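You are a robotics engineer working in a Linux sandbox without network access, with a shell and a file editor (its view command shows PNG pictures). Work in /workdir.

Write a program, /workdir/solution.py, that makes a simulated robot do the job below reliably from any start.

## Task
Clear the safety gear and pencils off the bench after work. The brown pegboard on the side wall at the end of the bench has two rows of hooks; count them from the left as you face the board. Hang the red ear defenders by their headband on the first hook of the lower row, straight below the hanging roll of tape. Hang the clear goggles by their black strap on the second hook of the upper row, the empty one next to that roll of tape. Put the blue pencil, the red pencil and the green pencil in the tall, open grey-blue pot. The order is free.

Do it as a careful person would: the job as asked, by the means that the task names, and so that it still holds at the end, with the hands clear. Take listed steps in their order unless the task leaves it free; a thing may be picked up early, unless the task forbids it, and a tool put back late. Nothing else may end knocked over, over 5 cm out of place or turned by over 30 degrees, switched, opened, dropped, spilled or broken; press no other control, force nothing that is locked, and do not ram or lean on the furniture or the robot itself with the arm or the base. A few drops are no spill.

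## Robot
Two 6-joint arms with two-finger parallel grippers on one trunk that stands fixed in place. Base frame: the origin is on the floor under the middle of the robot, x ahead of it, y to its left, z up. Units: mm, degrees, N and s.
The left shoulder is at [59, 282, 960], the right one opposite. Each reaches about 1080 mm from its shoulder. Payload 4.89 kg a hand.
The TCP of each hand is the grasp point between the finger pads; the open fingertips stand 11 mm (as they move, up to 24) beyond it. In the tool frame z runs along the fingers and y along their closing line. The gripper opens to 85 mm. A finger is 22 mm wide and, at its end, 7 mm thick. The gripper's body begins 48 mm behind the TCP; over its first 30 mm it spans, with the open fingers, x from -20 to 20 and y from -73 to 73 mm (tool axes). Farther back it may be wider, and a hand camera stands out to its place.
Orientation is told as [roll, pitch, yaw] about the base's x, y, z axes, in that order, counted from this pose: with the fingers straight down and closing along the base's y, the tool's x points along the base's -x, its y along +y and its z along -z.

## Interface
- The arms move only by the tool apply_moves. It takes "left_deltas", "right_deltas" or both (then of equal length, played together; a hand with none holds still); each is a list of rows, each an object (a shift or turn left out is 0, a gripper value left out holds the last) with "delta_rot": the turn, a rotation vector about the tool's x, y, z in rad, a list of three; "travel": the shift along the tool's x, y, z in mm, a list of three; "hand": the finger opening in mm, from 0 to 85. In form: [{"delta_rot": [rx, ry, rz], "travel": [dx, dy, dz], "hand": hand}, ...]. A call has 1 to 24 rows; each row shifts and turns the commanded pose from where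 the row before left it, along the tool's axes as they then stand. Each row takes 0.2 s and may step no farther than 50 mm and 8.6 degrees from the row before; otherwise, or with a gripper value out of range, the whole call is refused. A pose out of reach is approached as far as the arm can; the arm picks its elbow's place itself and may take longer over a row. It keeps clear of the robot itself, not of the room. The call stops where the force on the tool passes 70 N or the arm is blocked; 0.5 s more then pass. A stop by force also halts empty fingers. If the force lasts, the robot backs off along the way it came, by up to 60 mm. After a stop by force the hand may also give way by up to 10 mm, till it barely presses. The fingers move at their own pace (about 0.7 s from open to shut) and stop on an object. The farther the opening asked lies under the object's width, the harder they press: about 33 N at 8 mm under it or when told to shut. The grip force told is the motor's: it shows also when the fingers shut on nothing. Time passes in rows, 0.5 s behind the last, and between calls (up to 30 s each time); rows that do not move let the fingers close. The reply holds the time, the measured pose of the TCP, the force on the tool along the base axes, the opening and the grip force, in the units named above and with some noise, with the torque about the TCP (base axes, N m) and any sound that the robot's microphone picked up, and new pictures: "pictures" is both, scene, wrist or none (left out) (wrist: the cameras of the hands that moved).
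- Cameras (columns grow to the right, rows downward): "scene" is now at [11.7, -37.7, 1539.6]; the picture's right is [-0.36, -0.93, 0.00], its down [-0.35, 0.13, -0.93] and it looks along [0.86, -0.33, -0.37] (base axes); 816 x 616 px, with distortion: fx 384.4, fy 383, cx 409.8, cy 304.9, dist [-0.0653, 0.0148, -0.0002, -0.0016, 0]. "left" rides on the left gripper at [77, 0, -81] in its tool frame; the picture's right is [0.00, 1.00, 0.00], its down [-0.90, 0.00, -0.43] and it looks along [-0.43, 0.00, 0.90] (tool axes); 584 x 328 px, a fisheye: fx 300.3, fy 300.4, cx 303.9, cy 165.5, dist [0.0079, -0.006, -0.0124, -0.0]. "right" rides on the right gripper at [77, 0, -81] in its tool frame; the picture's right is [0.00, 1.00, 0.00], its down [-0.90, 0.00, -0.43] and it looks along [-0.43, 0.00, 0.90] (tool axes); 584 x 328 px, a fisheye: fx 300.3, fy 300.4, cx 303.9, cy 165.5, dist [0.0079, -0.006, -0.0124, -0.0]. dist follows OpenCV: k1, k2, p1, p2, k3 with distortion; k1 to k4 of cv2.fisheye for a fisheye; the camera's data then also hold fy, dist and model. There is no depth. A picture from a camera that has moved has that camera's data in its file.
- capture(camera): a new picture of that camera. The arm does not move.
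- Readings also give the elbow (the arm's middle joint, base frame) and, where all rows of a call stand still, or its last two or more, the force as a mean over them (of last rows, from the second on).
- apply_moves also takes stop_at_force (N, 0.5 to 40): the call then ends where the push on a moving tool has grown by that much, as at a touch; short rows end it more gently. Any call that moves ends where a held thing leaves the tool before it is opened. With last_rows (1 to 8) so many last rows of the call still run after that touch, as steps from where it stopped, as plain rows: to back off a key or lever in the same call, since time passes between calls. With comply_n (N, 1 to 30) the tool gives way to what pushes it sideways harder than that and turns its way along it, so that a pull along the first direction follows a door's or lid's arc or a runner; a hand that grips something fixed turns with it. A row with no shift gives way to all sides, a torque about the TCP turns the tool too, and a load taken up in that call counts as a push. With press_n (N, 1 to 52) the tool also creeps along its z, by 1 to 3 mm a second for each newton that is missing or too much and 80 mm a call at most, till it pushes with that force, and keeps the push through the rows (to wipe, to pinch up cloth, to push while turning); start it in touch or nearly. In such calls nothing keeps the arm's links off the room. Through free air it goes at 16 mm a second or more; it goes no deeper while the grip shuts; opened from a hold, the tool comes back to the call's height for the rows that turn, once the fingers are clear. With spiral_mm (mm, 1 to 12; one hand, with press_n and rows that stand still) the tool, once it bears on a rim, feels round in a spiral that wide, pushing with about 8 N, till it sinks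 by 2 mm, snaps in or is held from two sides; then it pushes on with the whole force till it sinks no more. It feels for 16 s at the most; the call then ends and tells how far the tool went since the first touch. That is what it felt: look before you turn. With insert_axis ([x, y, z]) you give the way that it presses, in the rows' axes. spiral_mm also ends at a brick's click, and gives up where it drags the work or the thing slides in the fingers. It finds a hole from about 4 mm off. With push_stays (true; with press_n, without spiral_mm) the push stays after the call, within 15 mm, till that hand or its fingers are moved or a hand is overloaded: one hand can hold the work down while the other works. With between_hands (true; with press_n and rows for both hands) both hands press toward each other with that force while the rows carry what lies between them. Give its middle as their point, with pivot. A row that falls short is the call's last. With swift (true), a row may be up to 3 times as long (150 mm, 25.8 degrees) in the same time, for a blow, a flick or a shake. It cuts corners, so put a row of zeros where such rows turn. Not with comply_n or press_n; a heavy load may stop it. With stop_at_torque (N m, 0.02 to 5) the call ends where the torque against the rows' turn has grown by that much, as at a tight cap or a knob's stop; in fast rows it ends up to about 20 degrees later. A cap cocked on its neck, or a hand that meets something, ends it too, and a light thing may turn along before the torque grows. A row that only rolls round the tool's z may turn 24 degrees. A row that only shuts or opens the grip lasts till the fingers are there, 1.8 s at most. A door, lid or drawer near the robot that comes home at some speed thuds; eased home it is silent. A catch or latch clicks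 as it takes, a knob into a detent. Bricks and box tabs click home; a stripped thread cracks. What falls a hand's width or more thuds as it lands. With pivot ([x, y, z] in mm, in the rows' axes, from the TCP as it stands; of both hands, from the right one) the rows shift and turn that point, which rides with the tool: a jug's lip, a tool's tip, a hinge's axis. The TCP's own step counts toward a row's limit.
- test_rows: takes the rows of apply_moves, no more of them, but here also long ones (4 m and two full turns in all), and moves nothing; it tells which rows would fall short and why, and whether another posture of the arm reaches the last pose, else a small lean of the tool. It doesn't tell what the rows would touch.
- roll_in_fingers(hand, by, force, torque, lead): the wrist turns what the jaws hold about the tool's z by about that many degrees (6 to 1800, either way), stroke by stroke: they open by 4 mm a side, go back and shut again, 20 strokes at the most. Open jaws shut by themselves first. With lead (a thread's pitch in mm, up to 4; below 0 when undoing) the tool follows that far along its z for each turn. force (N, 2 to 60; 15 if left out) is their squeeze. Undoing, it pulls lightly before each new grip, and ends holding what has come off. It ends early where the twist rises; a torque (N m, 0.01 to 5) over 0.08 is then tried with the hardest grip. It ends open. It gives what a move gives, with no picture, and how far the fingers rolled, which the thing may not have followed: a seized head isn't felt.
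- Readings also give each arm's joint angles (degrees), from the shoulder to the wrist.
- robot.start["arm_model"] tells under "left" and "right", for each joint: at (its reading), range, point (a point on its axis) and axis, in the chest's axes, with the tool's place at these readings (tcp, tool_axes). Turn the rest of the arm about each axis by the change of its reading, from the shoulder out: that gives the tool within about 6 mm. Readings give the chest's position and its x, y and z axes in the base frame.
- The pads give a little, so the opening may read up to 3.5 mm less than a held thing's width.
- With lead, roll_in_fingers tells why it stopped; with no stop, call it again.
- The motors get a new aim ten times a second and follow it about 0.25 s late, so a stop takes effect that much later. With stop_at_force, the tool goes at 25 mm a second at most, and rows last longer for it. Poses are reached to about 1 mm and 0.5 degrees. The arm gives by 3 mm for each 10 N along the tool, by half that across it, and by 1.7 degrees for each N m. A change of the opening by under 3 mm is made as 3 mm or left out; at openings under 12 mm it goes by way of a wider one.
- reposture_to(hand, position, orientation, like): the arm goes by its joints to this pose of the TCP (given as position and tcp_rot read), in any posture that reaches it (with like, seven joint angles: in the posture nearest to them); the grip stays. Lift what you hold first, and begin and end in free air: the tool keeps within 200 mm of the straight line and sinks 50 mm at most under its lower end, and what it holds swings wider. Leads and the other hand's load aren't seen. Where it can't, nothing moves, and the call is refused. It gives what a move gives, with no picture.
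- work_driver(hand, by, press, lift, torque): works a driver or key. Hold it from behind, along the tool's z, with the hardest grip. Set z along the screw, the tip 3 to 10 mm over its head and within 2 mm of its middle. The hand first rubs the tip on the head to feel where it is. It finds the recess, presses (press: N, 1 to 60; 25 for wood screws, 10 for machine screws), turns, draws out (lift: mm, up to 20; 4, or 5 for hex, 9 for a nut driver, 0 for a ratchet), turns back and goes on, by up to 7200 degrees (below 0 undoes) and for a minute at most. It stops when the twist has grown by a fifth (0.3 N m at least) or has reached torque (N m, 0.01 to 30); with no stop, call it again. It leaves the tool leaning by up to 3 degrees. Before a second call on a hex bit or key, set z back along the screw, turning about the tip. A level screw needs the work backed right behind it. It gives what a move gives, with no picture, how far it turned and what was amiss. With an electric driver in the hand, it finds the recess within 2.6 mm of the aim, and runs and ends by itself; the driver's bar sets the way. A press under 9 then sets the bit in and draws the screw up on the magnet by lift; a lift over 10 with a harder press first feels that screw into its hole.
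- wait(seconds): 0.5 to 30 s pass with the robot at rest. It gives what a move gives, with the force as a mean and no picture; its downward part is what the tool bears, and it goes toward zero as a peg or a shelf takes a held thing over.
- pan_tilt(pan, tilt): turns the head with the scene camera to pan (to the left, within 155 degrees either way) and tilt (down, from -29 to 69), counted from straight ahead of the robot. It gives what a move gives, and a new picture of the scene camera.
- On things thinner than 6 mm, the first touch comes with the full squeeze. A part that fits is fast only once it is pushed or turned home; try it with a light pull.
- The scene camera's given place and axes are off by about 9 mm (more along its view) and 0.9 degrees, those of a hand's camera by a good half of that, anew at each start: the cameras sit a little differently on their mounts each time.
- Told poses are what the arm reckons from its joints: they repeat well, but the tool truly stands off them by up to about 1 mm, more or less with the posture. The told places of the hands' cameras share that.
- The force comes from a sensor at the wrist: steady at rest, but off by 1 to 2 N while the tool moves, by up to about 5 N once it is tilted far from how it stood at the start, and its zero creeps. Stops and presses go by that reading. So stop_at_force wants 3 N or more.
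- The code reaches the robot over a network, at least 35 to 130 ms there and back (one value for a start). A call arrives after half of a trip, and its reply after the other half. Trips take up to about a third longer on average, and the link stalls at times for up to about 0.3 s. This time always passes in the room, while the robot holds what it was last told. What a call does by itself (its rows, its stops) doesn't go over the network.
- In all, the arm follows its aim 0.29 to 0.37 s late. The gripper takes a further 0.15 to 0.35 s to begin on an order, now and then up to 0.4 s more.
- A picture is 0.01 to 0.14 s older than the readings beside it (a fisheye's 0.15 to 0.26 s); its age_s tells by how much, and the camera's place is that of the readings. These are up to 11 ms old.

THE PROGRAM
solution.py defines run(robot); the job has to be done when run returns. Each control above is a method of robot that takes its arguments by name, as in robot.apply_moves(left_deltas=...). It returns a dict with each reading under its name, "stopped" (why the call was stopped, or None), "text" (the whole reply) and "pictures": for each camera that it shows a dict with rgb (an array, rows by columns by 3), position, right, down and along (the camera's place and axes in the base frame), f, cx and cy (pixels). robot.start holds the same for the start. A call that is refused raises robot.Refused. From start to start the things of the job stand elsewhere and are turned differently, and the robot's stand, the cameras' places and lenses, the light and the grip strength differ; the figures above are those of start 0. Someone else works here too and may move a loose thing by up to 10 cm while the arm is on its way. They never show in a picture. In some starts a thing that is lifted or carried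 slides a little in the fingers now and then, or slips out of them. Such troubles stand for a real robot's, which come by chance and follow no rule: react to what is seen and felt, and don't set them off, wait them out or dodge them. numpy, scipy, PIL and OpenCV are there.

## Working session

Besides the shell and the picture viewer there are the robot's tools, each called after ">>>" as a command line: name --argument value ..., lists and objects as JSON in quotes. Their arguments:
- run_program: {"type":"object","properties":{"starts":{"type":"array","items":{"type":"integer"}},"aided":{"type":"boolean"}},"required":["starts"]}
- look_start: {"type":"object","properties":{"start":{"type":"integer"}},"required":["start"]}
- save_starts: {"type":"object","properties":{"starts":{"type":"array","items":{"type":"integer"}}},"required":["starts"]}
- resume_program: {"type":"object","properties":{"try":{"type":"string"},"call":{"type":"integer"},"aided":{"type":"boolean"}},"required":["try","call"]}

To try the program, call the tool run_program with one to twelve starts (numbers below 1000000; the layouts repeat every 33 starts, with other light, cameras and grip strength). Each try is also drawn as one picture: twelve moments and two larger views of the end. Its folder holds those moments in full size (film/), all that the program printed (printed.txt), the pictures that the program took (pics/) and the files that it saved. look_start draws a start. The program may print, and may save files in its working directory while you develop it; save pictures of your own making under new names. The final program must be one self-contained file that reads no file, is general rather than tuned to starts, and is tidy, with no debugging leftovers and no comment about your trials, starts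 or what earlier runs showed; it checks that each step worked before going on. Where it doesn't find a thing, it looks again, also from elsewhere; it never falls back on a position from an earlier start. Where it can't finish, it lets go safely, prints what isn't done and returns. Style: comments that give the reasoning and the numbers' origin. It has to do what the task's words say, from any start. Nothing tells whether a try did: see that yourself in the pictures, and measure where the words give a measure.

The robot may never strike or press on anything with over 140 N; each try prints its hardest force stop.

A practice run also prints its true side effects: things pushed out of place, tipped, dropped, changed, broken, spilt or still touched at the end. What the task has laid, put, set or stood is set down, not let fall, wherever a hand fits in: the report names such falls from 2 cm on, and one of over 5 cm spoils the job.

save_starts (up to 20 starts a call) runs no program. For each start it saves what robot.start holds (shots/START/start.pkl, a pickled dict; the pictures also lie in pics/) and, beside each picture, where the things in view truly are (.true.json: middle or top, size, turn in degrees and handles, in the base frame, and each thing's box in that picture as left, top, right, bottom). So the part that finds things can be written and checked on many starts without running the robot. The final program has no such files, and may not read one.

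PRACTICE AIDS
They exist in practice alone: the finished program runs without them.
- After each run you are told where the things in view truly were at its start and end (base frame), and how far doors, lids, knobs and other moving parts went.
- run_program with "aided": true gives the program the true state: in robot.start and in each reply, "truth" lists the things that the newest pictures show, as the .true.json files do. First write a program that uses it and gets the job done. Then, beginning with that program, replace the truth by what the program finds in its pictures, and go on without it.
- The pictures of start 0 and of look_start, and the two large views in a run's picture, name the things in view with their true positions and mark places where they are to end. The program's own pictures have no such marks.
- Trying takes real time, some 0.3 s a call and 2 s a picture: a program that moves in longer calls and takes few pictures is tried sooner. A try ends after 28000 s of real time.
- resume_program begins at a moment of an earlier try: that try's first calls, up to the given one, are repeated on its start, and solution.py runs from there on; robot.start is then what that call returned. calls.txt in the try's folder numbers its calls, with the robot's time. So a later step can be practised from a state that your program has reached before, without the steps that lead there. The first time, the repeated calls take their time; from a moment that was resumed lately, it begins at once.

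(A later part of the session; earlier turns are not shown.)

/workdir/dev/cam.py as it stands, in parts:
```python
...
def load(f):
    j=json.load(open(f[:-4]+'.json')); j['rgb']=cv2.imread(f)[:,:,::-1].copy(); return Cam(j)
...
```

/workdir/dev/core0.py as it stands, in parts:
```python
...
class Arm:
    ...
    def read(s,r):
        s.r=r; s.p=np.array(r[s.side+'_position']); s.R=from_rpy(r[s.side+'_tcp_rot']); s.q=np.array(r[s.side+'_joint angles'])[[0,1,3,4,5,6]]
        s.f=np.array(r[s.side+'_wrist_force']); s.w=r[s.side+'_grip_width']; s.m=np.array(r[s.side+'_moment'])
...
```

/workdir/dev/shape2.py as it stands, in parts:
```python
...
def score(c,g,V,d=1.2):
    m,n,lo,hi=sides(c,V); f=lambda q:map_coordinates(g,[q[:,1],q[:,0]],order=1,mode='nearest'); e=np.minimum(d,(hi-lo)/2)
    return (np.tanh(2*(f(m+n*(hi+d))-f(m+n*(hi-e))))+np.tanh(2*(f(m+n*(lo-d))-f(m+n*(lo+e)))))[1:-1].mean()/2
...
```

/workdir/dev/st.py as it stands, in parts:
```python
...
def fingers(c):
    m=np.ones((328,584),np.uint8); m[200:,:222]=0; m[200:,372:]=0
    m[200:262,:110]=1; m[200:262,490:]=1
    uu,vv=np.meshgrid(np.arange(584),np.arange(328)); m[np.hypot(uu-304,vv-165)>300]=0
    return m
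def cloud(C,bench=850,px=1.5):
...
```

View /workdir/pics/a.png

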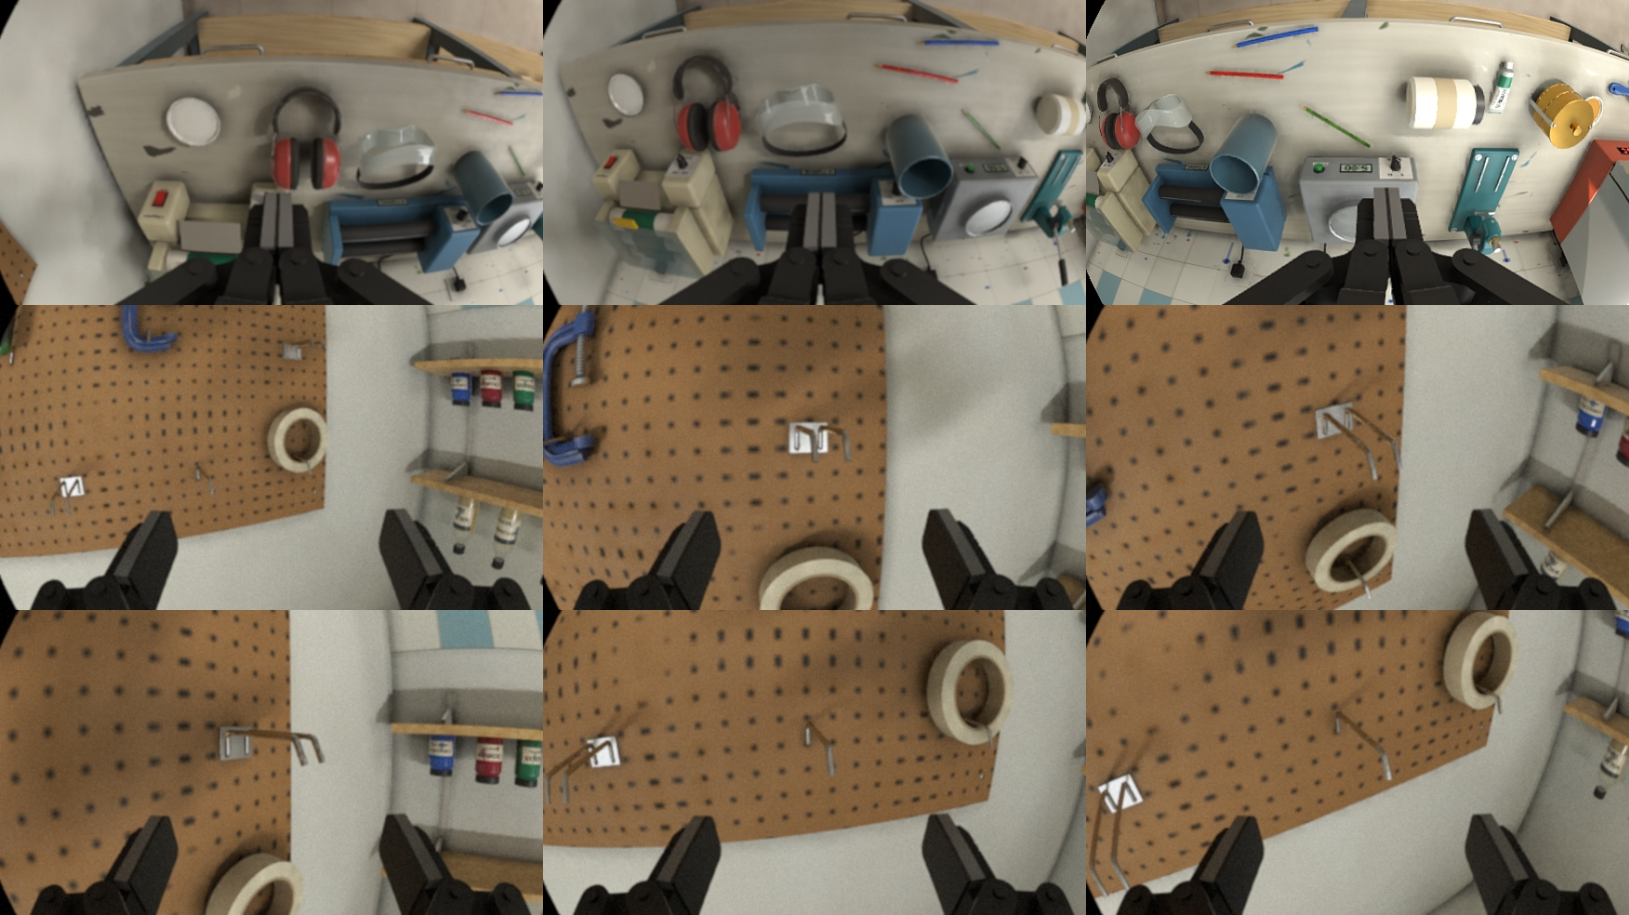

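```bash
mkdir -p /workdir/src && cd /workdir && cat > src/a_base.py <<'E'
"""Hang the ear defenders and the goggles on the pegboard; stand three pencils in the pot.

Plan: calibrate both hand cameras on their own fingertips, map the bench by stereo, find the two
hooks, then pick and place one thing at a time. Each thing is found again just before it is
gripped, each placing is felt and then looked at, and what failed is tried again.
Units: mm, degrees and N, in the base frame unless said otherwise.
"""
import itertools

import cv2
import numpy as np
from scipy import ndimage
from scipy.optimize import minimize
from scipy.spatial import cKDTree
from scipy.spatial.transform import Rotation

X, Y, Z = np.eye(3)


class Failed(Exception):
    """A step did not work; the text tells which."""


# ---------------------------------------------------------------- geometry

def unit(v):
    v = np.asarray(v, float)
    return v / np.linalg.norm(v, axis=-1, keepdims=True)


def turn(axis, degrees):
    return cv2.Rodrigues(unit(axis) * np.radians(degrees))[0]


def heading(azimuth, elevation=0.0):
    a, e = np.radians([azimuth, elevation])
    return np.array([np.cos(a) * np.cos(e), np.sin(a) * np.cos(e), np.sin(e)])


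def axes_from(z, x):
    """Right-handed axes (columns) with this z, and their x as near to the given x as can be."""
    z = unit(z)
    x = unit(x - z * (x @ z))
    return np.column_stack([x, np.cross(z, x), z])


def grid(*ranges):
    return np.stack(np.meshgrid(*ranges, indexing="ij"), -1).reshape(-1, len(ranges)).astype(float)


def maximise(score, start, steps):
    """Local search from start; steps give the scale of each variable."""
    start = np.asarray(start, float)
    simplex = np.vstack([np.zeros(len(start)), np.eye(len(start))])
    found = minimize(lambda v: -score(start + v * steps), simplex[0], method="Nelder-Mead",
                     options=dict(initial_simplex=simplex, xatol=0.03, fatol=1e-4))
    return start + found.x * steps, -found.fun


class Pose:
    """A place p and axes R (columns). pose(points) maps from its frame; a * b chains two."""

    def __init__(self, p, R):
        self.p, self.R = np.asarray(p, float), np.asarray(R, float)

    def __call__(self, points):
        return np.asarray(points, float) @ self.R.T + self.p

    def __mul__(self, other):
        return Pose(self(other.p), self.R @ other.R)

    def inverse(self):
        return Pose(-self.R.T @ self.p, self.R.T)

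    def shifted(self, by):
        return Pose(self.p + by, self.R)

    def nudged(self, change):
        """Shifted along, then turned about, its own axes: six numbers."""
        return self * Pose(change[:3], cv2.Rodrigues(np.radians(change[3:]))[0])

    def gap(self, other):
        """Distance and angle to another pose."""
        cosine = (np.trace(self.R.T @ other.R) - 1) / 2
        return np.linalg.norm(self.p - other.p), np.degrees(np.arccos(np.clip(cosine, -1, 1)))

    def toward(self, other, share):
        swing = Rotation.from_matrix(self.R.T @ other.R).as_rotvec()
        return Pose(self.p + share * (other.p - self.p), self.R @ cv2.Rodrigues(swing * share)[0])


DOWN = np.diag([-1.0, 1.0, -1.0])    # tool axes at roll = pitch = yaw = 0
# The hand camera in the tool frame (robot's data); its axes are the picture's right, down, along.
HAND_CAMERA = Pose([77, 0, -81], axes_from([-0.43, 0, 0.90], Y))


def aim_camera(eye, along, top):
    """The tool pose that puts its camera at eye, looking along, the picture's top toward top."""
    return Pose(eye, axes_from(along, np.cross(along, top))) * HAND_CAMERA.inverse()


# ---------------------------------------------------------------- gripper shape

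PAD_HALF = 11.0    # a finger is 22 mm wide


def tip_reach(opening):
    """The fingertips swing on an arc: 11 mm beyond the TCP when open, 24 mm when shut."""
    return 24.0 - 13.0 * (max(opening - 10.0, 0.0) / 75.0) ** 2


def finger_boxes(opening):
    """Boxes (low corner, high corner; tool frame) round pad, finger back and links of each side."""
    inner, tip = opening / 2, tip_reach(opening)
    boxes = [((-PAD_HALF, inner, tip - 38), (PAD_HALF, inner + 8, tip)),
             ((-8, inner, tip - 38), (8, inner + 15, tip - 10)),
             ((-15, inner, -48), (15, inner + 28, tip - 38)),
             ((-20, 0, -78), (20, 63 + opening / 8.5, -48))]
    boxes = np.array(boxes, float)
    return np.vstack([boxes, boxes * [1, -1, 1]])


def box_corners(box):
    return np.array(list(itertools.product(*np.transpose(box))))


# ---------------------------------------------------------------- cameras

class View:
    """A picture with its camera. mount corrects the told place; tool and opening mask the fingers."""

    def __init__(self, picture, mount=np.zeros(6), tool=None, opening=None):
        self.rgb = np.asarray(picture["rgb"], np.float32)
        axes = np.column_stack([picture["right"], picture["down"], picture["along"]])
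        self.told = Pose(picture["position"], Rotation.from_matrix(axes).as_matrix())
        self.pose, self.tool = self.told.nudged(mount), tool
        self.K = np.array([[picture["f"], 0, picture["cx"]], [0, picture["fy"], picture["cy"]],
                           [0, 0, 1.0]])
        self.dist, self.fisheye = np.asarray(picture["dist"], float), picture["model"] == "fisheye"
        # Log brightness: its differences do not depend on the exposure.
        self.shade = np.log(self.rgb.max(2) + 10)
        self.open = np.ones(self.shade.shape, np.uint8)
        if self.fisheye:    # the lens's image circle ends a little over one focal length out
            self.open[:] = 0
            cv2.circle(self.open, (int(picture["cx"]), int(picture["cy"])), int(picture["f"]), 1, -1)
        if tool is not None:
            for box in finger_boxes(opening):
                self.hide(tool(box_corners(box)))

    def hide(self, corners):
        """Marks what a convex body covers, and 3 px round it, as not to be used."""
        hull = cv2.convexHull(np.round(self.project(corners)).astype(np.int32))
        cv2.fillConvexPoly(self.open, hull, 0)
        cv2.polylines(self.open, [hull], True, 0, 6)

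    def project(self, points, pose=None):
        pose, d = pose or self.pose, self.dist
        x, y, z = np.moveaxis((points - pose.p) @ pose.R, -1, 0)
        if self.fisheye:
            r = np.hypot(x, y) + 1e-9
            t = np.minimum(np.arctan2(r, z), 1.4)
            t2 = t * t
            k = t * (1 + t2 * (d[0] + t2 * (d[1] + t2 * (d[2] + t2 * d[3])))) / r
            x, y = x * k, y * k
        else:
            x, y = x / np.maximum(z, 1), y / np.maximum(z, 1)
            r2 = x * x + y * y
            k = 1 + r2 * (d[0] + r2 * (d[1] + r2 * d[4]))
            x, y = (x * k + 2 * d[2] * x * y + d[3] * (r2 + 2 * x * x),
                    y * k + 2 * d[3] * x * y + d[2] * (r2 + 2 * y * y))
        return np.stack([self.K[0, 0] * x + self.K[0, 2], self.K[1, 1] * y + self.K[1, 2]], -1)

    def rays(self, pixels):
        undistort = cv2.fisheye.undistortPoints if self.fisheye else cv2.undistortPoints
        flat = undistort(np.asarray(pixels, float).reshape(-1, 1, 2), self.K, self.dist)[:, 0]
        return unit(np.column_stack([flat, np.ones(len(flat))]) @ self.pose.R.T)

    def on_plane(self, pixels, point, normal):
        rays = self.rays(pixels)
        return self.pose.p + rays * ((point - self.pose.p) @ normal / (rays @ normal))[:, None]

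    def sees(self, pixels):
        return sample(self.open, pixels, cv2.BORDER_CONSTANT) > 0


def sample(image, pixels, border=cv2.BORDER_REPLICATE):
    """The image at pixel places of any shape (laid out in rows, as cv2.remap wants them)."""
    shape, count = pixels.shape[:-1], pixels[..., 0].size
    rows = np.zeros((-(-count // 256) * 256, 2), np.float32)
    rows[:count] = pixels.reshape(-1, 2)
    values = cv2.remap(image, rows.reshape(-1, 256, 2), None, cv2.INTER_LINEAR, borderMode=border)
    return values.reshape((-1,) + image.shape[2:])[:count].reshape(shape + image.shape[2:])


def blur(image, sigma):
    return cv2.GaussianBlur(image, (0, 0), sigma)


def normals_of(tangents):
    return unit(tangents + 1e-9)[..., ::-1] * [1, -1]


# Straight pieces of one fully open finger's outline as its camera sees it (tool frame): the pad's
# end, its far edge, the finger's back, the tip and the knuckle.
FINGER_EDGES = np.array([[(8, 42.6, 11.3), (-6, 42.6, 11.3)], [(-10.2, 42.6, 4), (-10.2, 42.6, -23)],
                         [(6.5, 57, -2), (6.5, 57, -19)], [(11, 46, 10), (11, 43, 10)],
                         [(13.5, 52, -28), (13.5, 55, -30)]])


def calibrate(views):
    """How a hand camera sits off its told place, from the dark open fingers against the room.

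    Shift and roll are found. What is left, about 0.5 degrees of tilt, is then nil at the
    fingertips and 1 mm at twice their distance.
    """
    view = views[0]
    shade = np.log(np.mean([v.rgb.mean(2) for v in views], 0) + 10)
    share = np.linspace(0, 1, 6)[:, None, None]
    ends = [(FINGER_EDGES[:, 0] * (1 - s) + FINGER_EDGES[:, 1] * s).reshape(-1, 3)
            for s in (share, share + 0.01)]
    points, ahead = (np.vstack([e, e * [1, -1, 1]]) for e in ends)
    inside = view.tool(np.sign(points) * [0, 45, 0] - 12 * Z)
    points, pixels = view.tool(points), view.project(view.tool(points))
    out = normals_of(view.project(view.tool(ahead)) - pixels)
    out *= np.sign(((pixels - view.project(inside)) * out).sum(1))[:, None]

    def contrast(image, at, reach):
        return np.tanh(2 * (sample(image, at + reach * out) - sample(image, at - reach * out))).mean(-1)

    # Three times the stated error: 12 mm across the view, more along it.
    shifts = grid(np.arange(-12, 13), np.arange(-12, 13), np.arange(-20, 21, 2))
    rough = contrast(blur(shade, 1.5), view.project(points - (shifts @ view.told.R.T)[:, None]), 2.5)
    sharp = blur(shade, 0.8)

    def mount(v):
        return np.r_[v[:3], 0, 0, v[3]]

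    best, _ = maximise(lambda v: contrast(sharp, view.project(points, view.told.nudged(mount(v))), 1.0),
                       np.r_[shifts[rough.argmax()], 0], np.array([0.7, 0.7, 1.5, 0.5]))
    return mount(best)

E
cat > src/b_map.py <<'E'

# ---------------------------------------------------------------- stereo map of the bench

def stereo_points(views):
    """3-D points on edges and texture, from views that differ only by shifts across their axis.

    All are redrawn as pinhole pictures with the same axes; a depth is then a plain shift between
    two of them, and the depth at which the neighbours match best is taken.
    """
    R, focal, (width, height) = views[0].pose.R, 290.0, (600, 370)
    rows, cols = np.mgrid[:height, :width]
    centre = np.array([width / 2, height / 2 + 10])
    rays = np.dstack([(cols - centre[0]) / focal, (rows - centre[1]) / focal, np.ones(rows.shape)]) @ R.T
    window, flat = (7, 7), []
    for view in views:
        pixels = view.project(view.pose.p + rays)
        image = blur(sample(np.log(view.rgb.mean(2) + 20), pixels), 0.8)
        image -= blur(image, 3)
        # Contrast is levelled, down to a floor of 2 % that keeps the grain from matching.
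        image /= np.sqrt(cv2.blur(image * image, window) + 0.02 ** 2)
        flat.append(image * cv2.erode(view.sees(pixels).astype(np.uint8), np.ones((5, 5))))
    energy = [np.sqrt(cv2.blur(image * image, window) + 0.03) for image in flat]
    nearness = np.linspace(1 / 800, 1 / 330, 100)    # about a pixel a step at the longest baseline
    clouds = []
    for ref, view in enumerate(views):
        offsets = [(view.pose.p - other.pose.p) @ R for other in views]
        neighbours = np.argsort(np.linalg.norm(offsets, axis=1))[1:5]
        match = np.empty((len(nearness), height, width), np.float32)
        for k, near in enumerate(nearness):
            scores = []
            for i in neighbours:
                warp = np.column_stack([np.eye(2), -focal * near * offsets[i][:2]])
                image = cv2.warpAffine(flat[i], warp, (width, height))
                scale = cv2.warpAffine(energy[i], warp, (width, height), borderValue=1)
                scores.append(cv2.blur(flat[ref] * image, window) / (scale * energy[ref]))
            # The worst neighbour is left out: the point may be hidden from it.
            mean = (sum(scores) - np.minimum.reduce(scores)) / (len(scores) - 1)
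            match[k] = 0.7 * mean + 0.3 * cv2.blur(mean, (15, 15))
        best, top = match.argmax(0), match.max(0)
        inner = np.clip(best, 1, len(nearness) - 2)
        before, after = match[inner - 1, rows, cols], match[inner + 1, rows, cols]
        fine = inner + np.clip((after - before) / (2 * (2 * top - before - after) + 1e-6), -1, 1)
        match[np.abs(np.arange(len(nearness))[:, None, None] - best) <= 4] = -1
        sure = (top > 0.42) & (top - match.max(0) > 0.06) & (np.abs(flat[ref]) > 0.4) & (best == inner)
        depth = 1 / np.interp(fine[sure], np.arange(len(nearness)), nearness)
        clouds.append(view.pose.p + rays[sure] * depth[:, None])
    # A point counts when two more views have found points of their own within 5 mm of it.
    trees = [cKDTree(cloud) for cloud in clouds]
    return np.vstack([cloud[sum(tree.query(cloud, k=2, distance_upper_bound=5)[0][:, 1] < 5
                                for tree in trees) >= 3] for cloud in clouds])


def bench_height(points):
    """Stains, pencils and the bench's own edge make its top the commonest height."""
    counts, edges = np.histogram(points[:, 2], np.arange(600, 1100, 1.0))
    level = edges[ndimage.gaussian_filter1d(counts.astype(float), 2).argmax()] + 0.5
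    return float(np.median(points[np.abs(points[:, 2] - level) < 4, 2]))

E
cat > dev/env.py <<'E'
import glob,pickle,json,time,sys
for f in sorted(glob.glob('/workdir/src/*.py')): exec(compile(open(f).read(),f,'exec'))
def tool_of(r,side): return Pose(r[side+'_position'],Rotation.from_euler('xyz',r[side+'_tcp_rot'],degrees=True).as_matrix()@DOWN)
def mkview(r,side,mount=np.zeros(6)):
    if side=='scene': return View(r['pictures'][side])
    return View(r['pictures'][side],mount,tool_of(r,side),r[side+'_grip_width'])
def truth(s):
    T={}
    for c in ['scene','left','right']:
        for t in json.load(open(f'/workdir/shots/{s%33}/pics/000_{c}.true.json'))['things']: T[(t['name'],tuple(t.get('centre',t.get('top'))))]=t
    return list(T.values())
def dataset(path):
    D=pickle.load(open(path+'/data.pkl','rb')); M={}
    for side,k in(('right','calR'),('left','calL')): M[side]=calibrate([mkview(r,side) for r in D[k]])
    V={}
    for k,rs in D.items():
        side=list(rs[0]['pictures'])[0]; V[k]=[mkview(r,side,M.get(side)) for r in rs]
    return V,M
def drawcloud(P,k=1.):
    P=P[np.argsort(P[:,2])]; im=np.zeros((int(620*k),int(1400*k),3),np.uint8); col=cv2.applyColorMap(np.clip((P[:,2]-845)*1.2,0,255).astype(np.uint8),cv2.COLORMAP_TURBO)[:,0]
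    u=((650-P[:,1])*k).astype(int); v=((1130-P[:,0])*k).astype(int); ok=(u>=0)&(v>=0)&(u<im.shape[1]-1)&(v<im.shape[0]-1)
    for a in(0,1):
        for b in(0,1): im[v[ok]+a,u[ok]+b]=col[ok]
    return im
E
cat > dev/t2.py <<'E'
exec(open('/workdir/dev/env.py').read())
ims=[]
for s in (10,25,27,30):
    V,M=dataset(f'runs/006_start{s}'); print({k:v.round(1) for k,v in M.items()}); t=time.time()
    Ps=[stereo_points(V[k]) for k in('right','left')]; print(time.time()-t,[len(P) for P in Ps],[bench_height(P) for P in Ps])
    pickle.dump(Ps,open(f'runs/006_start{s}/cloud.pkl','wb'))
    ims.append(drawcloud(np.vstack(Ps),.6))
cv2.imwrite('pics/a.png',np.vstack([np.hstack(ims[:2]),np.hstack(ims[2:])]))
E
python3 dev/t2.py
```

```text
{'right': array([ 2. , -2.7, -3.5,  0. ,  0. , -0. ]), 'left': array([-8. , -0.1, -3.5,  0. ,  0. , -0.3])}
15.962204694747925 [200173, 244455] [850.4421115169719, 850.4026700355388]
{'right': array([2.5, 0.9, 8.7, 0. , 0. , 0.7]), 'left': array([ 4.1, -1.2, -1.9,  0. ,  0. , -0.1])}
15.897303104400635 [195275, 232679] [849.5132506976522, 851.3790883609378]
{'right': array([-0.4,  2.1, 12.3,  0. ,  0. ,  0.6]), 'left': array([-3.5, -0.6, -1. ,  0. ,  0. , -0.1])}
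15.805463075637817 [235216, 261294] [848.52493247913, 849.4843113820641]
{'right': array([-0.5,  1. , -2.4,  0. ,  0. , -0.4]), 'left': array([ 0.9,  2.2,  9. ,  0. ,  0. , -0.4])}
13.768435716629028 [232466, 210721] [849.6112317436807, 852.4359702821972]
```

View /workdir/pics/a.png

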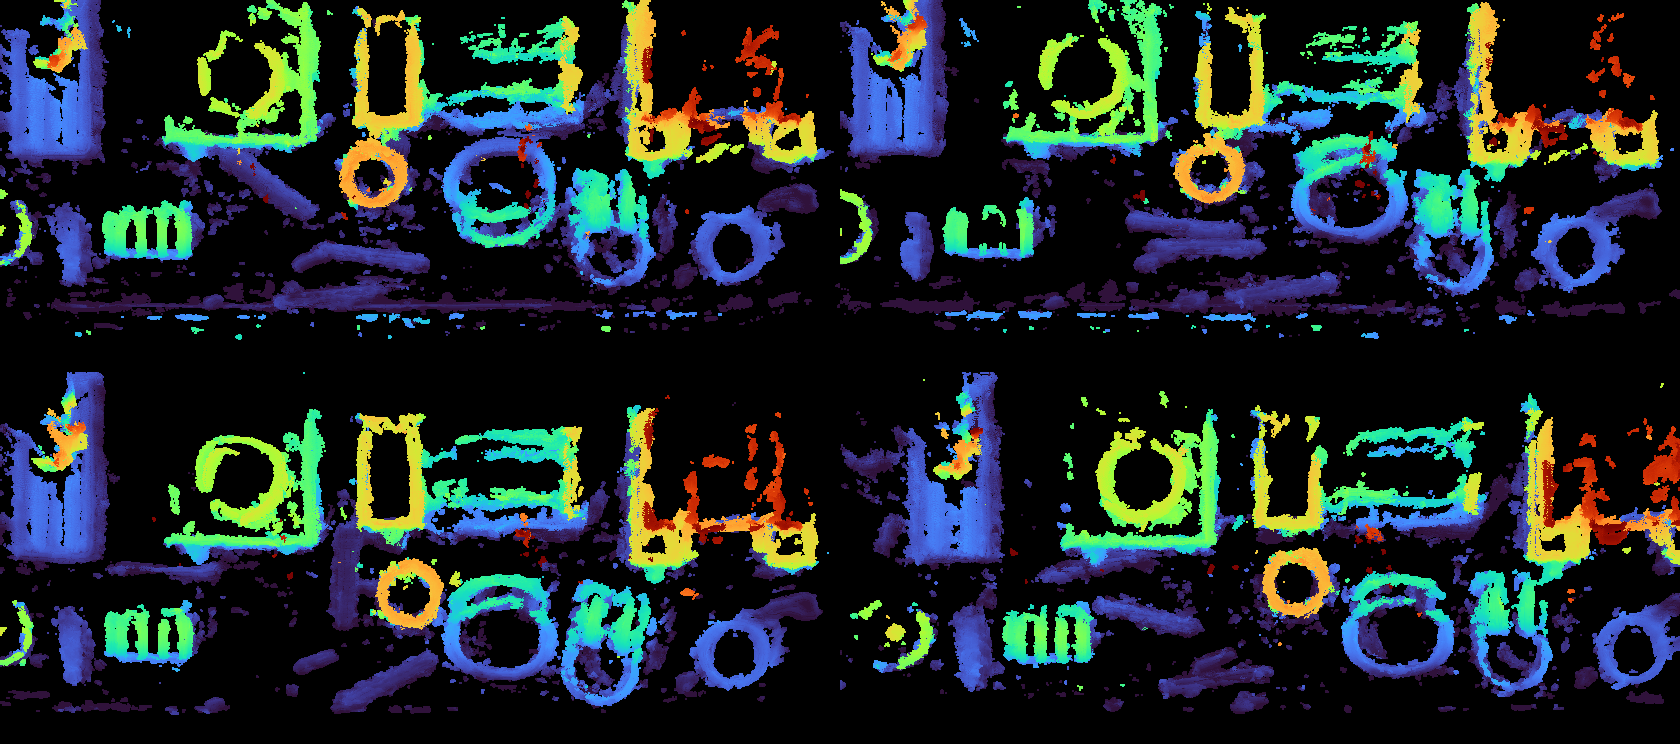

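```bash
cd /workdir && cat > src/c_board.py <<'E'

# ---------------------------------------------------------------- pegboard and hooks

def brown(view):
    red, green, blue = np.moveaxis(blur(view.rgb, 1.0) + 5, -1, 0)
    return ((red > 1.5 * blue) & (red > 1.15 * green) & (green > 1.1 * blue)).astype(np.float32)


def find_board(views):
    """The pegboard's frame: x to the right as one faces it, y into it, z up.

    It is the upright plane on which the holes that the first view shows fall on those of the
    others. Unequal baselines rule out the matches that are one hole off.
    """
    first, disc = views[0], np.ones((9, 9), np.uint8)
    inside = cv2.erode(cv2.morphologyEx(brown(first), cv2.MORPH_CLOSE, disc) * first.open, disc)
    count, labels, stats, _ = cv2.connectedComponentsWithStats(inside.astype(np.uint8))
    if count < 2 or stats[1:, 4].max() < 5000:
        raise Failed("no pegboard in view")
    pixels = np.argwhere(labels == 1 + stats[1:, 4].argmax())[::11, ::-1].astype(float)
    rays = first.rays(pixels)
    middle = unit(rays.mean(0))

    def frame(v):
        into = heading(v[1])
        return Pose((first.pose.p + v[0] * middle), np.column_stack([np.cross(into, Z), into, Z]))

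    def agreement(v, spots):
        board = frame(v)
        points = first.pose.p + rays * (v[0] * (middle @ board.R[:, 1]) / (rays @ board.R[:, 1]))[:, None]
        mine, total = sample(spots[0], pixels), 0.0
        for view, image in zip(views[1:], spots[1:]):
            at = view.project(points)
            other = sample(image, at) * view.sees(at)
            total += mine @ other / (np.linalg.norm(mine) * np.linalg.norm(other) + 1e-6)
        return total / (len(views) - 1)

    def holes(sigma):
        return [np.clip(blur(v.shade, sigma) - blur(v.shade, 3 * sigma), -0.1, 0.1) for v in views]

    rough, sharp = holes(2.0), holes(1.2)
    # The side wall is on the robot's right, at most 20 degrees off square.
    start = max(grid(np.arange(250, 800, 8), np.arange(-110, -69, 2)), key=lambda v: agreement(v, rough))
    best, score = maximise(lambda v: agreement(v, sharp), start, np.array([3, 1]))
    if score < 0.25:
        raise Failed("the pegboard's holes do not match between views")
    return frame(best)


def find_tape(views, board):
    """The middle of the roll of tape (board frame): a pale ring, 76 and 112 mm across, round brown."""
    places = grid(np.arange(-450, 450, 4), [-25], np.arange(-350, 350, 4))
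    angles = np.radians(np.arange(0, 360, 15))
    circle = np.column_stack([np.cos(angles), 0 * angles, np.sin(angles)])
    score = np.zeros(len(places))
    for view in views:
        image = blur(brown(view), 2)
        for radius, weight in ((12, 1.0), (47, -1.5), (75, 0.5)):
            at = view.project(board(places[:, None] + radius * circle))
            score += weight * np.where(view.sees(at), sample(image, at), 0.5).mean(1) / len(views)
    if score.max() < 0.5:
        raise Failed("no roll of tape on the pegboard")
    return places[score.argmax()] * [1, 0, 1]

E
cat > dev/t3.py <<'E'
exec(open('/workdir/dev/env.py').read())
ims=[]
for s in (10,25,27,30):
    V,M=dataset(f'runs/006_start{s}'); t=time.time()
    b=find_board(V['far']); tp=find_tape(V['far'],b); hk=np.array([t['top'] for t in truth(s) if 'top second' in t['name']][0])
    print(s,round(time.time()-t,1),b.p.round(1),b.R[:,1].round(3),'tape rel hook',(b(tp)-hk).round(1), 'board y at hook',(b(b.inverse()(hk)*[1,0,1])-hk).round(1))
    for key,root,sep in(('low',hk+[177.8,0,-203.2],10),('up',hk,0)):
        def wires(m):
            x,y,z,L,rise,ty,tz,bh,sp=m; W=[]
            for sg in((-1,1) if sep else(0,)):
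                r=root+[x+sg*sp,y,z]; k=r+[0,L,rise]
                W+=[(r+[0,0,3],r+[0,0,bh],1),(r+[0,5,0],k-[0,3,0],-1),(k+[0,ty*.15,tz*.15],k+[0,ty,tz],1)]
            return W
        def score(m,I):
            tot=0
            for v,(B,C) in zip(V[key],I):
                for a,bb,k in wires(m):
                    P=a+(bb-a)*np.linspace(0,1,8)[:,None]; uv=v.project(P); n=normals_of(uv[-1]-uv[0])*4.5*300/np.linalg.norm(a-v.pose.p)
                    im=B if k>0 else C; tot+=np.tanh(3*k*(sample(im,uv)-(sample(im,uv+n)+sample(im,uv-n))/2)).mean()
            return tot/len(wires(m))/3
        m=np.array([0,-42,-14,72,0,9,14,16,sep],float)
        for sg in(2,1):
            I=[(blur(np.log(v.rgb[...,2]+10),sg),blur(np.log((v.rgb[...,2]+10)/(v.rgb[...,0]+10)),sg)) for v in V[key]]
            for rep in range(2):
                full=lambda w:np.r_[w[:6],14,16,w[6]]
                w,sc=maximise(lambda w:score(full(w),I),np.r_[m[:6],m[8]],np.ones(7)*2); m=full(w)
        print('  ',key,'x,y,z,L,rise,ty,tz,bh,sep',m.round(1),round(sc,2))
        if s in(27,30):
          for v in V[key]:
            im=cv2.resize(v.rgb[:,:,::-1].astype(np.uint8),None,fx=2,fy=2,interpolation=cv2.INTER_CUBIC)
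            for a,bb,k in wires(m):
                for q in v.project(np.array([a,bb])): cv2.circle(im,tuple(np.round(q*2+.5).astype(int)),1,(0,255,0),-1)
            u,w=(v.project(root)*2).astype(int); ims.append(im[w-100:w+100,u-135:u+135])
cv2.imwrite('pics/a.png',np.vstack([np.hstack(ims[:6]),np.hstack(ims[6:])]))
E
python3 dev/t3.py
```

```text
10 1.6 [ 456.  -827.6 1489.2] [ 0.016 -1.     0.   ] tape rel hook [183.  -45.3 -36.8] board y at hook [  0.8 -48.2   0. ]
   low x,y,z,L,rise,ty,tz,bh,sep [  5.  -47.  -15.1  77.4   1.6  11.8  14.   16.   10.4] 0.17
   up x,y,z,L,rise,ty,tz,bh,sep [ -0.1 -43.4  -6.3  69.3   1.9   6.1  14.   16.    7.4] 0.7
25 1.5 [ 456.1 -827.5 1488.4] [-0.011 -1.     0.   ] tape rel hook [179.1 -52.5 -41.6] board y at hook [ -0.6 -50.5   0. ]
   low x,y,z,L,rise,ty,tz,bh,sep [  2.4 -50.4 -15.7  80.    2.7  15.5  14.   16.   11.2] 0.18
   up x,y,z,L,rise,ty,tz,bh,sep [  2.6 -49.2 -27.1  73.6   3.2  10.5  14.   16.   11.4] 0.11
27 1.6 [ 438.4 -828.8 1489.4] [-0.01 -1.    0.  ] tape rel hook [179.4 -53.2 -44.6] board y at hook [ -0.5 -51.4   0. ]
   low x,y,z,L,rise,ty,tz,bh,sep [ -2.6 -37.1 -16.3  75.3   3.1   5.   14.   16.    6.4] 0.25
   up x,y,z,L,rise,ty,tz,bh,sep [ -1.5 -45.5  -8.4  70.7   2.    7.1  14.   16.    2.6] 0.71
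30 1.4 [ 423.4 -928.9 1489.9] [ 0.012 -1.     0.   ] tape rel hook [180.4 -47.9 -40.1] board y at hook [  0.6 -50.    0. ]
   low x,y,z,L,rise,ty,tz,bh,sep [  0.7 -37.8 -16.1  75.7   3.2   4.4  14.   16.    7. ] 0.22
   up x,y,z,L,rise,ty,tz,bh,sep [  0.4 -44.6  -6.9  71.6   0.6   3.6  14.   16.    7.8] 0.69
```

View /workdir/pics/a.png

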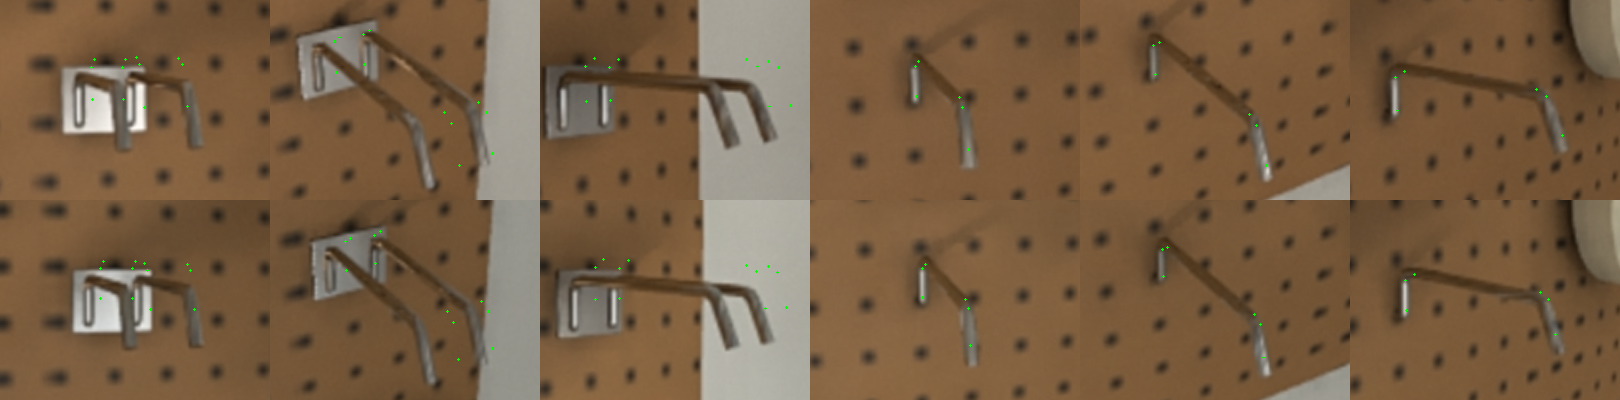

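```bash
cd /workdir && python3 - <<'E'
import re
s=open('dev/t3.py').read()
s=s.replace("m=np.array([0,-42,-14,72,0,9,14,16,sep],float)","m=np.array([0,-45,-7,71,2,7,14,16,sep],float)").replace("for sg in(2,1):","""I=[(blur(np.log(v.rgb[...,2]+10),1.5),blur(np.log((v.rgb[...,2]+10)/(v.rgb[...,0]+10)),1.5)) for v in V[key]]
        m[:3]=max(grid(np.arange(-4,5,2),np.arange(-49,-40,2),np.arange(-12,0,2)),key=lambda g:score(np.r_[g,m[3:]],I))
        for sg in(1.5,1):""")
s=s.replace("        if s in(27,30):","""        a,bb,_=wires(m)[2]; kn=wires(m)[1][1]+[0,3,0]; tt=np.arange(10,27,1.); P=kn+(bb-kn)/14*tt[:,None]; v=V[key][1]; pr=sample(I[1][0],v.project(P)); print('     tip ends at rise',tt[np.argmin(np.diff(pr))]+.5)
        if s in(27,30):""")
open('dev/t3.py','w').write(s)
E
python3 dev/t3.py
```

```text
10 1.7 [ 456.  -827.6 1489.2] [ 0.016 -1.     0.   ] tape rel hook [183.  -45.3 -36.8] board y at hook [  0.8 -48.2   0. ]
   low x,y,z,L,rise,ty,tz,bh,sep [  6.2 -50.4  -3.8  77.1  -0.9   4.4  14.   16.   11.6] 0.4
     tip ends at rise 18.5
   up x,y,z,L,rise,ty,tz,bh,sep [  0.1 -43.7  -6.2  69.2   2.    6.8  14.   16.    2.9] 0.7
     tip ends at rise 19.5
25 1.6 [ 456.1 -827.5 1488.4] [-0.011 -1.     0.   ] tape rel hook [179.1 -52.5 -41.6] board y at hook [ -0.6 -50.5   0. ]
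   low x,y,z,L,rise,ty,tz,bh,sep [  0.2 -44.9  -6.7  76.    1.9   1.8  14.   16.   10.4] 0.43
     tip ends at rise 18.5
   up x,y,z,L,rise,ty,tz,bh,sep [ -2.1 -44.6  -7.4  71.1   1.    6.   14.   16.    4.9] 0.69
     tip ends at rise 19.5
27 1.6 [ 438.4 -828.8 1489.4] [-0.01 -1.    0.  ] tape rel hook [179.4 -53.2 -44.6] board y at hook [ -0.5 -51.4   0. ]
   low x,y,z,L,rise,ty,tz,bh,sep [  1.  -45.4  -8.   74.2   2.5   4.1  14.   16.   10.5] 0.5
     tip ends at rise 16.5
   up x,y,z,L,rise,ty,tz,bh,sep [ -1.5 -45.5  -8.4  70.4   2.    7.3  14.   16.    2.9] 0.71
     tip ends at rise 18.5
30 1.5 [ 423.4 -928.9 1489.9] [ 0.012 -1.     0.   ] tape rel hook [180.4 -47.9 -40.1] board y at hook [  0.6 -50.    0. ]
   low x,y,z,L,rise,ty,tz,bh,sep [  3.5 -44.7  -6.5  74.    1.4   3.3  14.   16.   10.6] 0.46
     tip ends at rise 18.5
   up x,y,z,L,rise,ty,tz,bh,sep [  0.4 -44.6  -6.9  70.6   0.8   5.5  14.   16.    4.5] 0.69
     tip ends at rise 20.5
```

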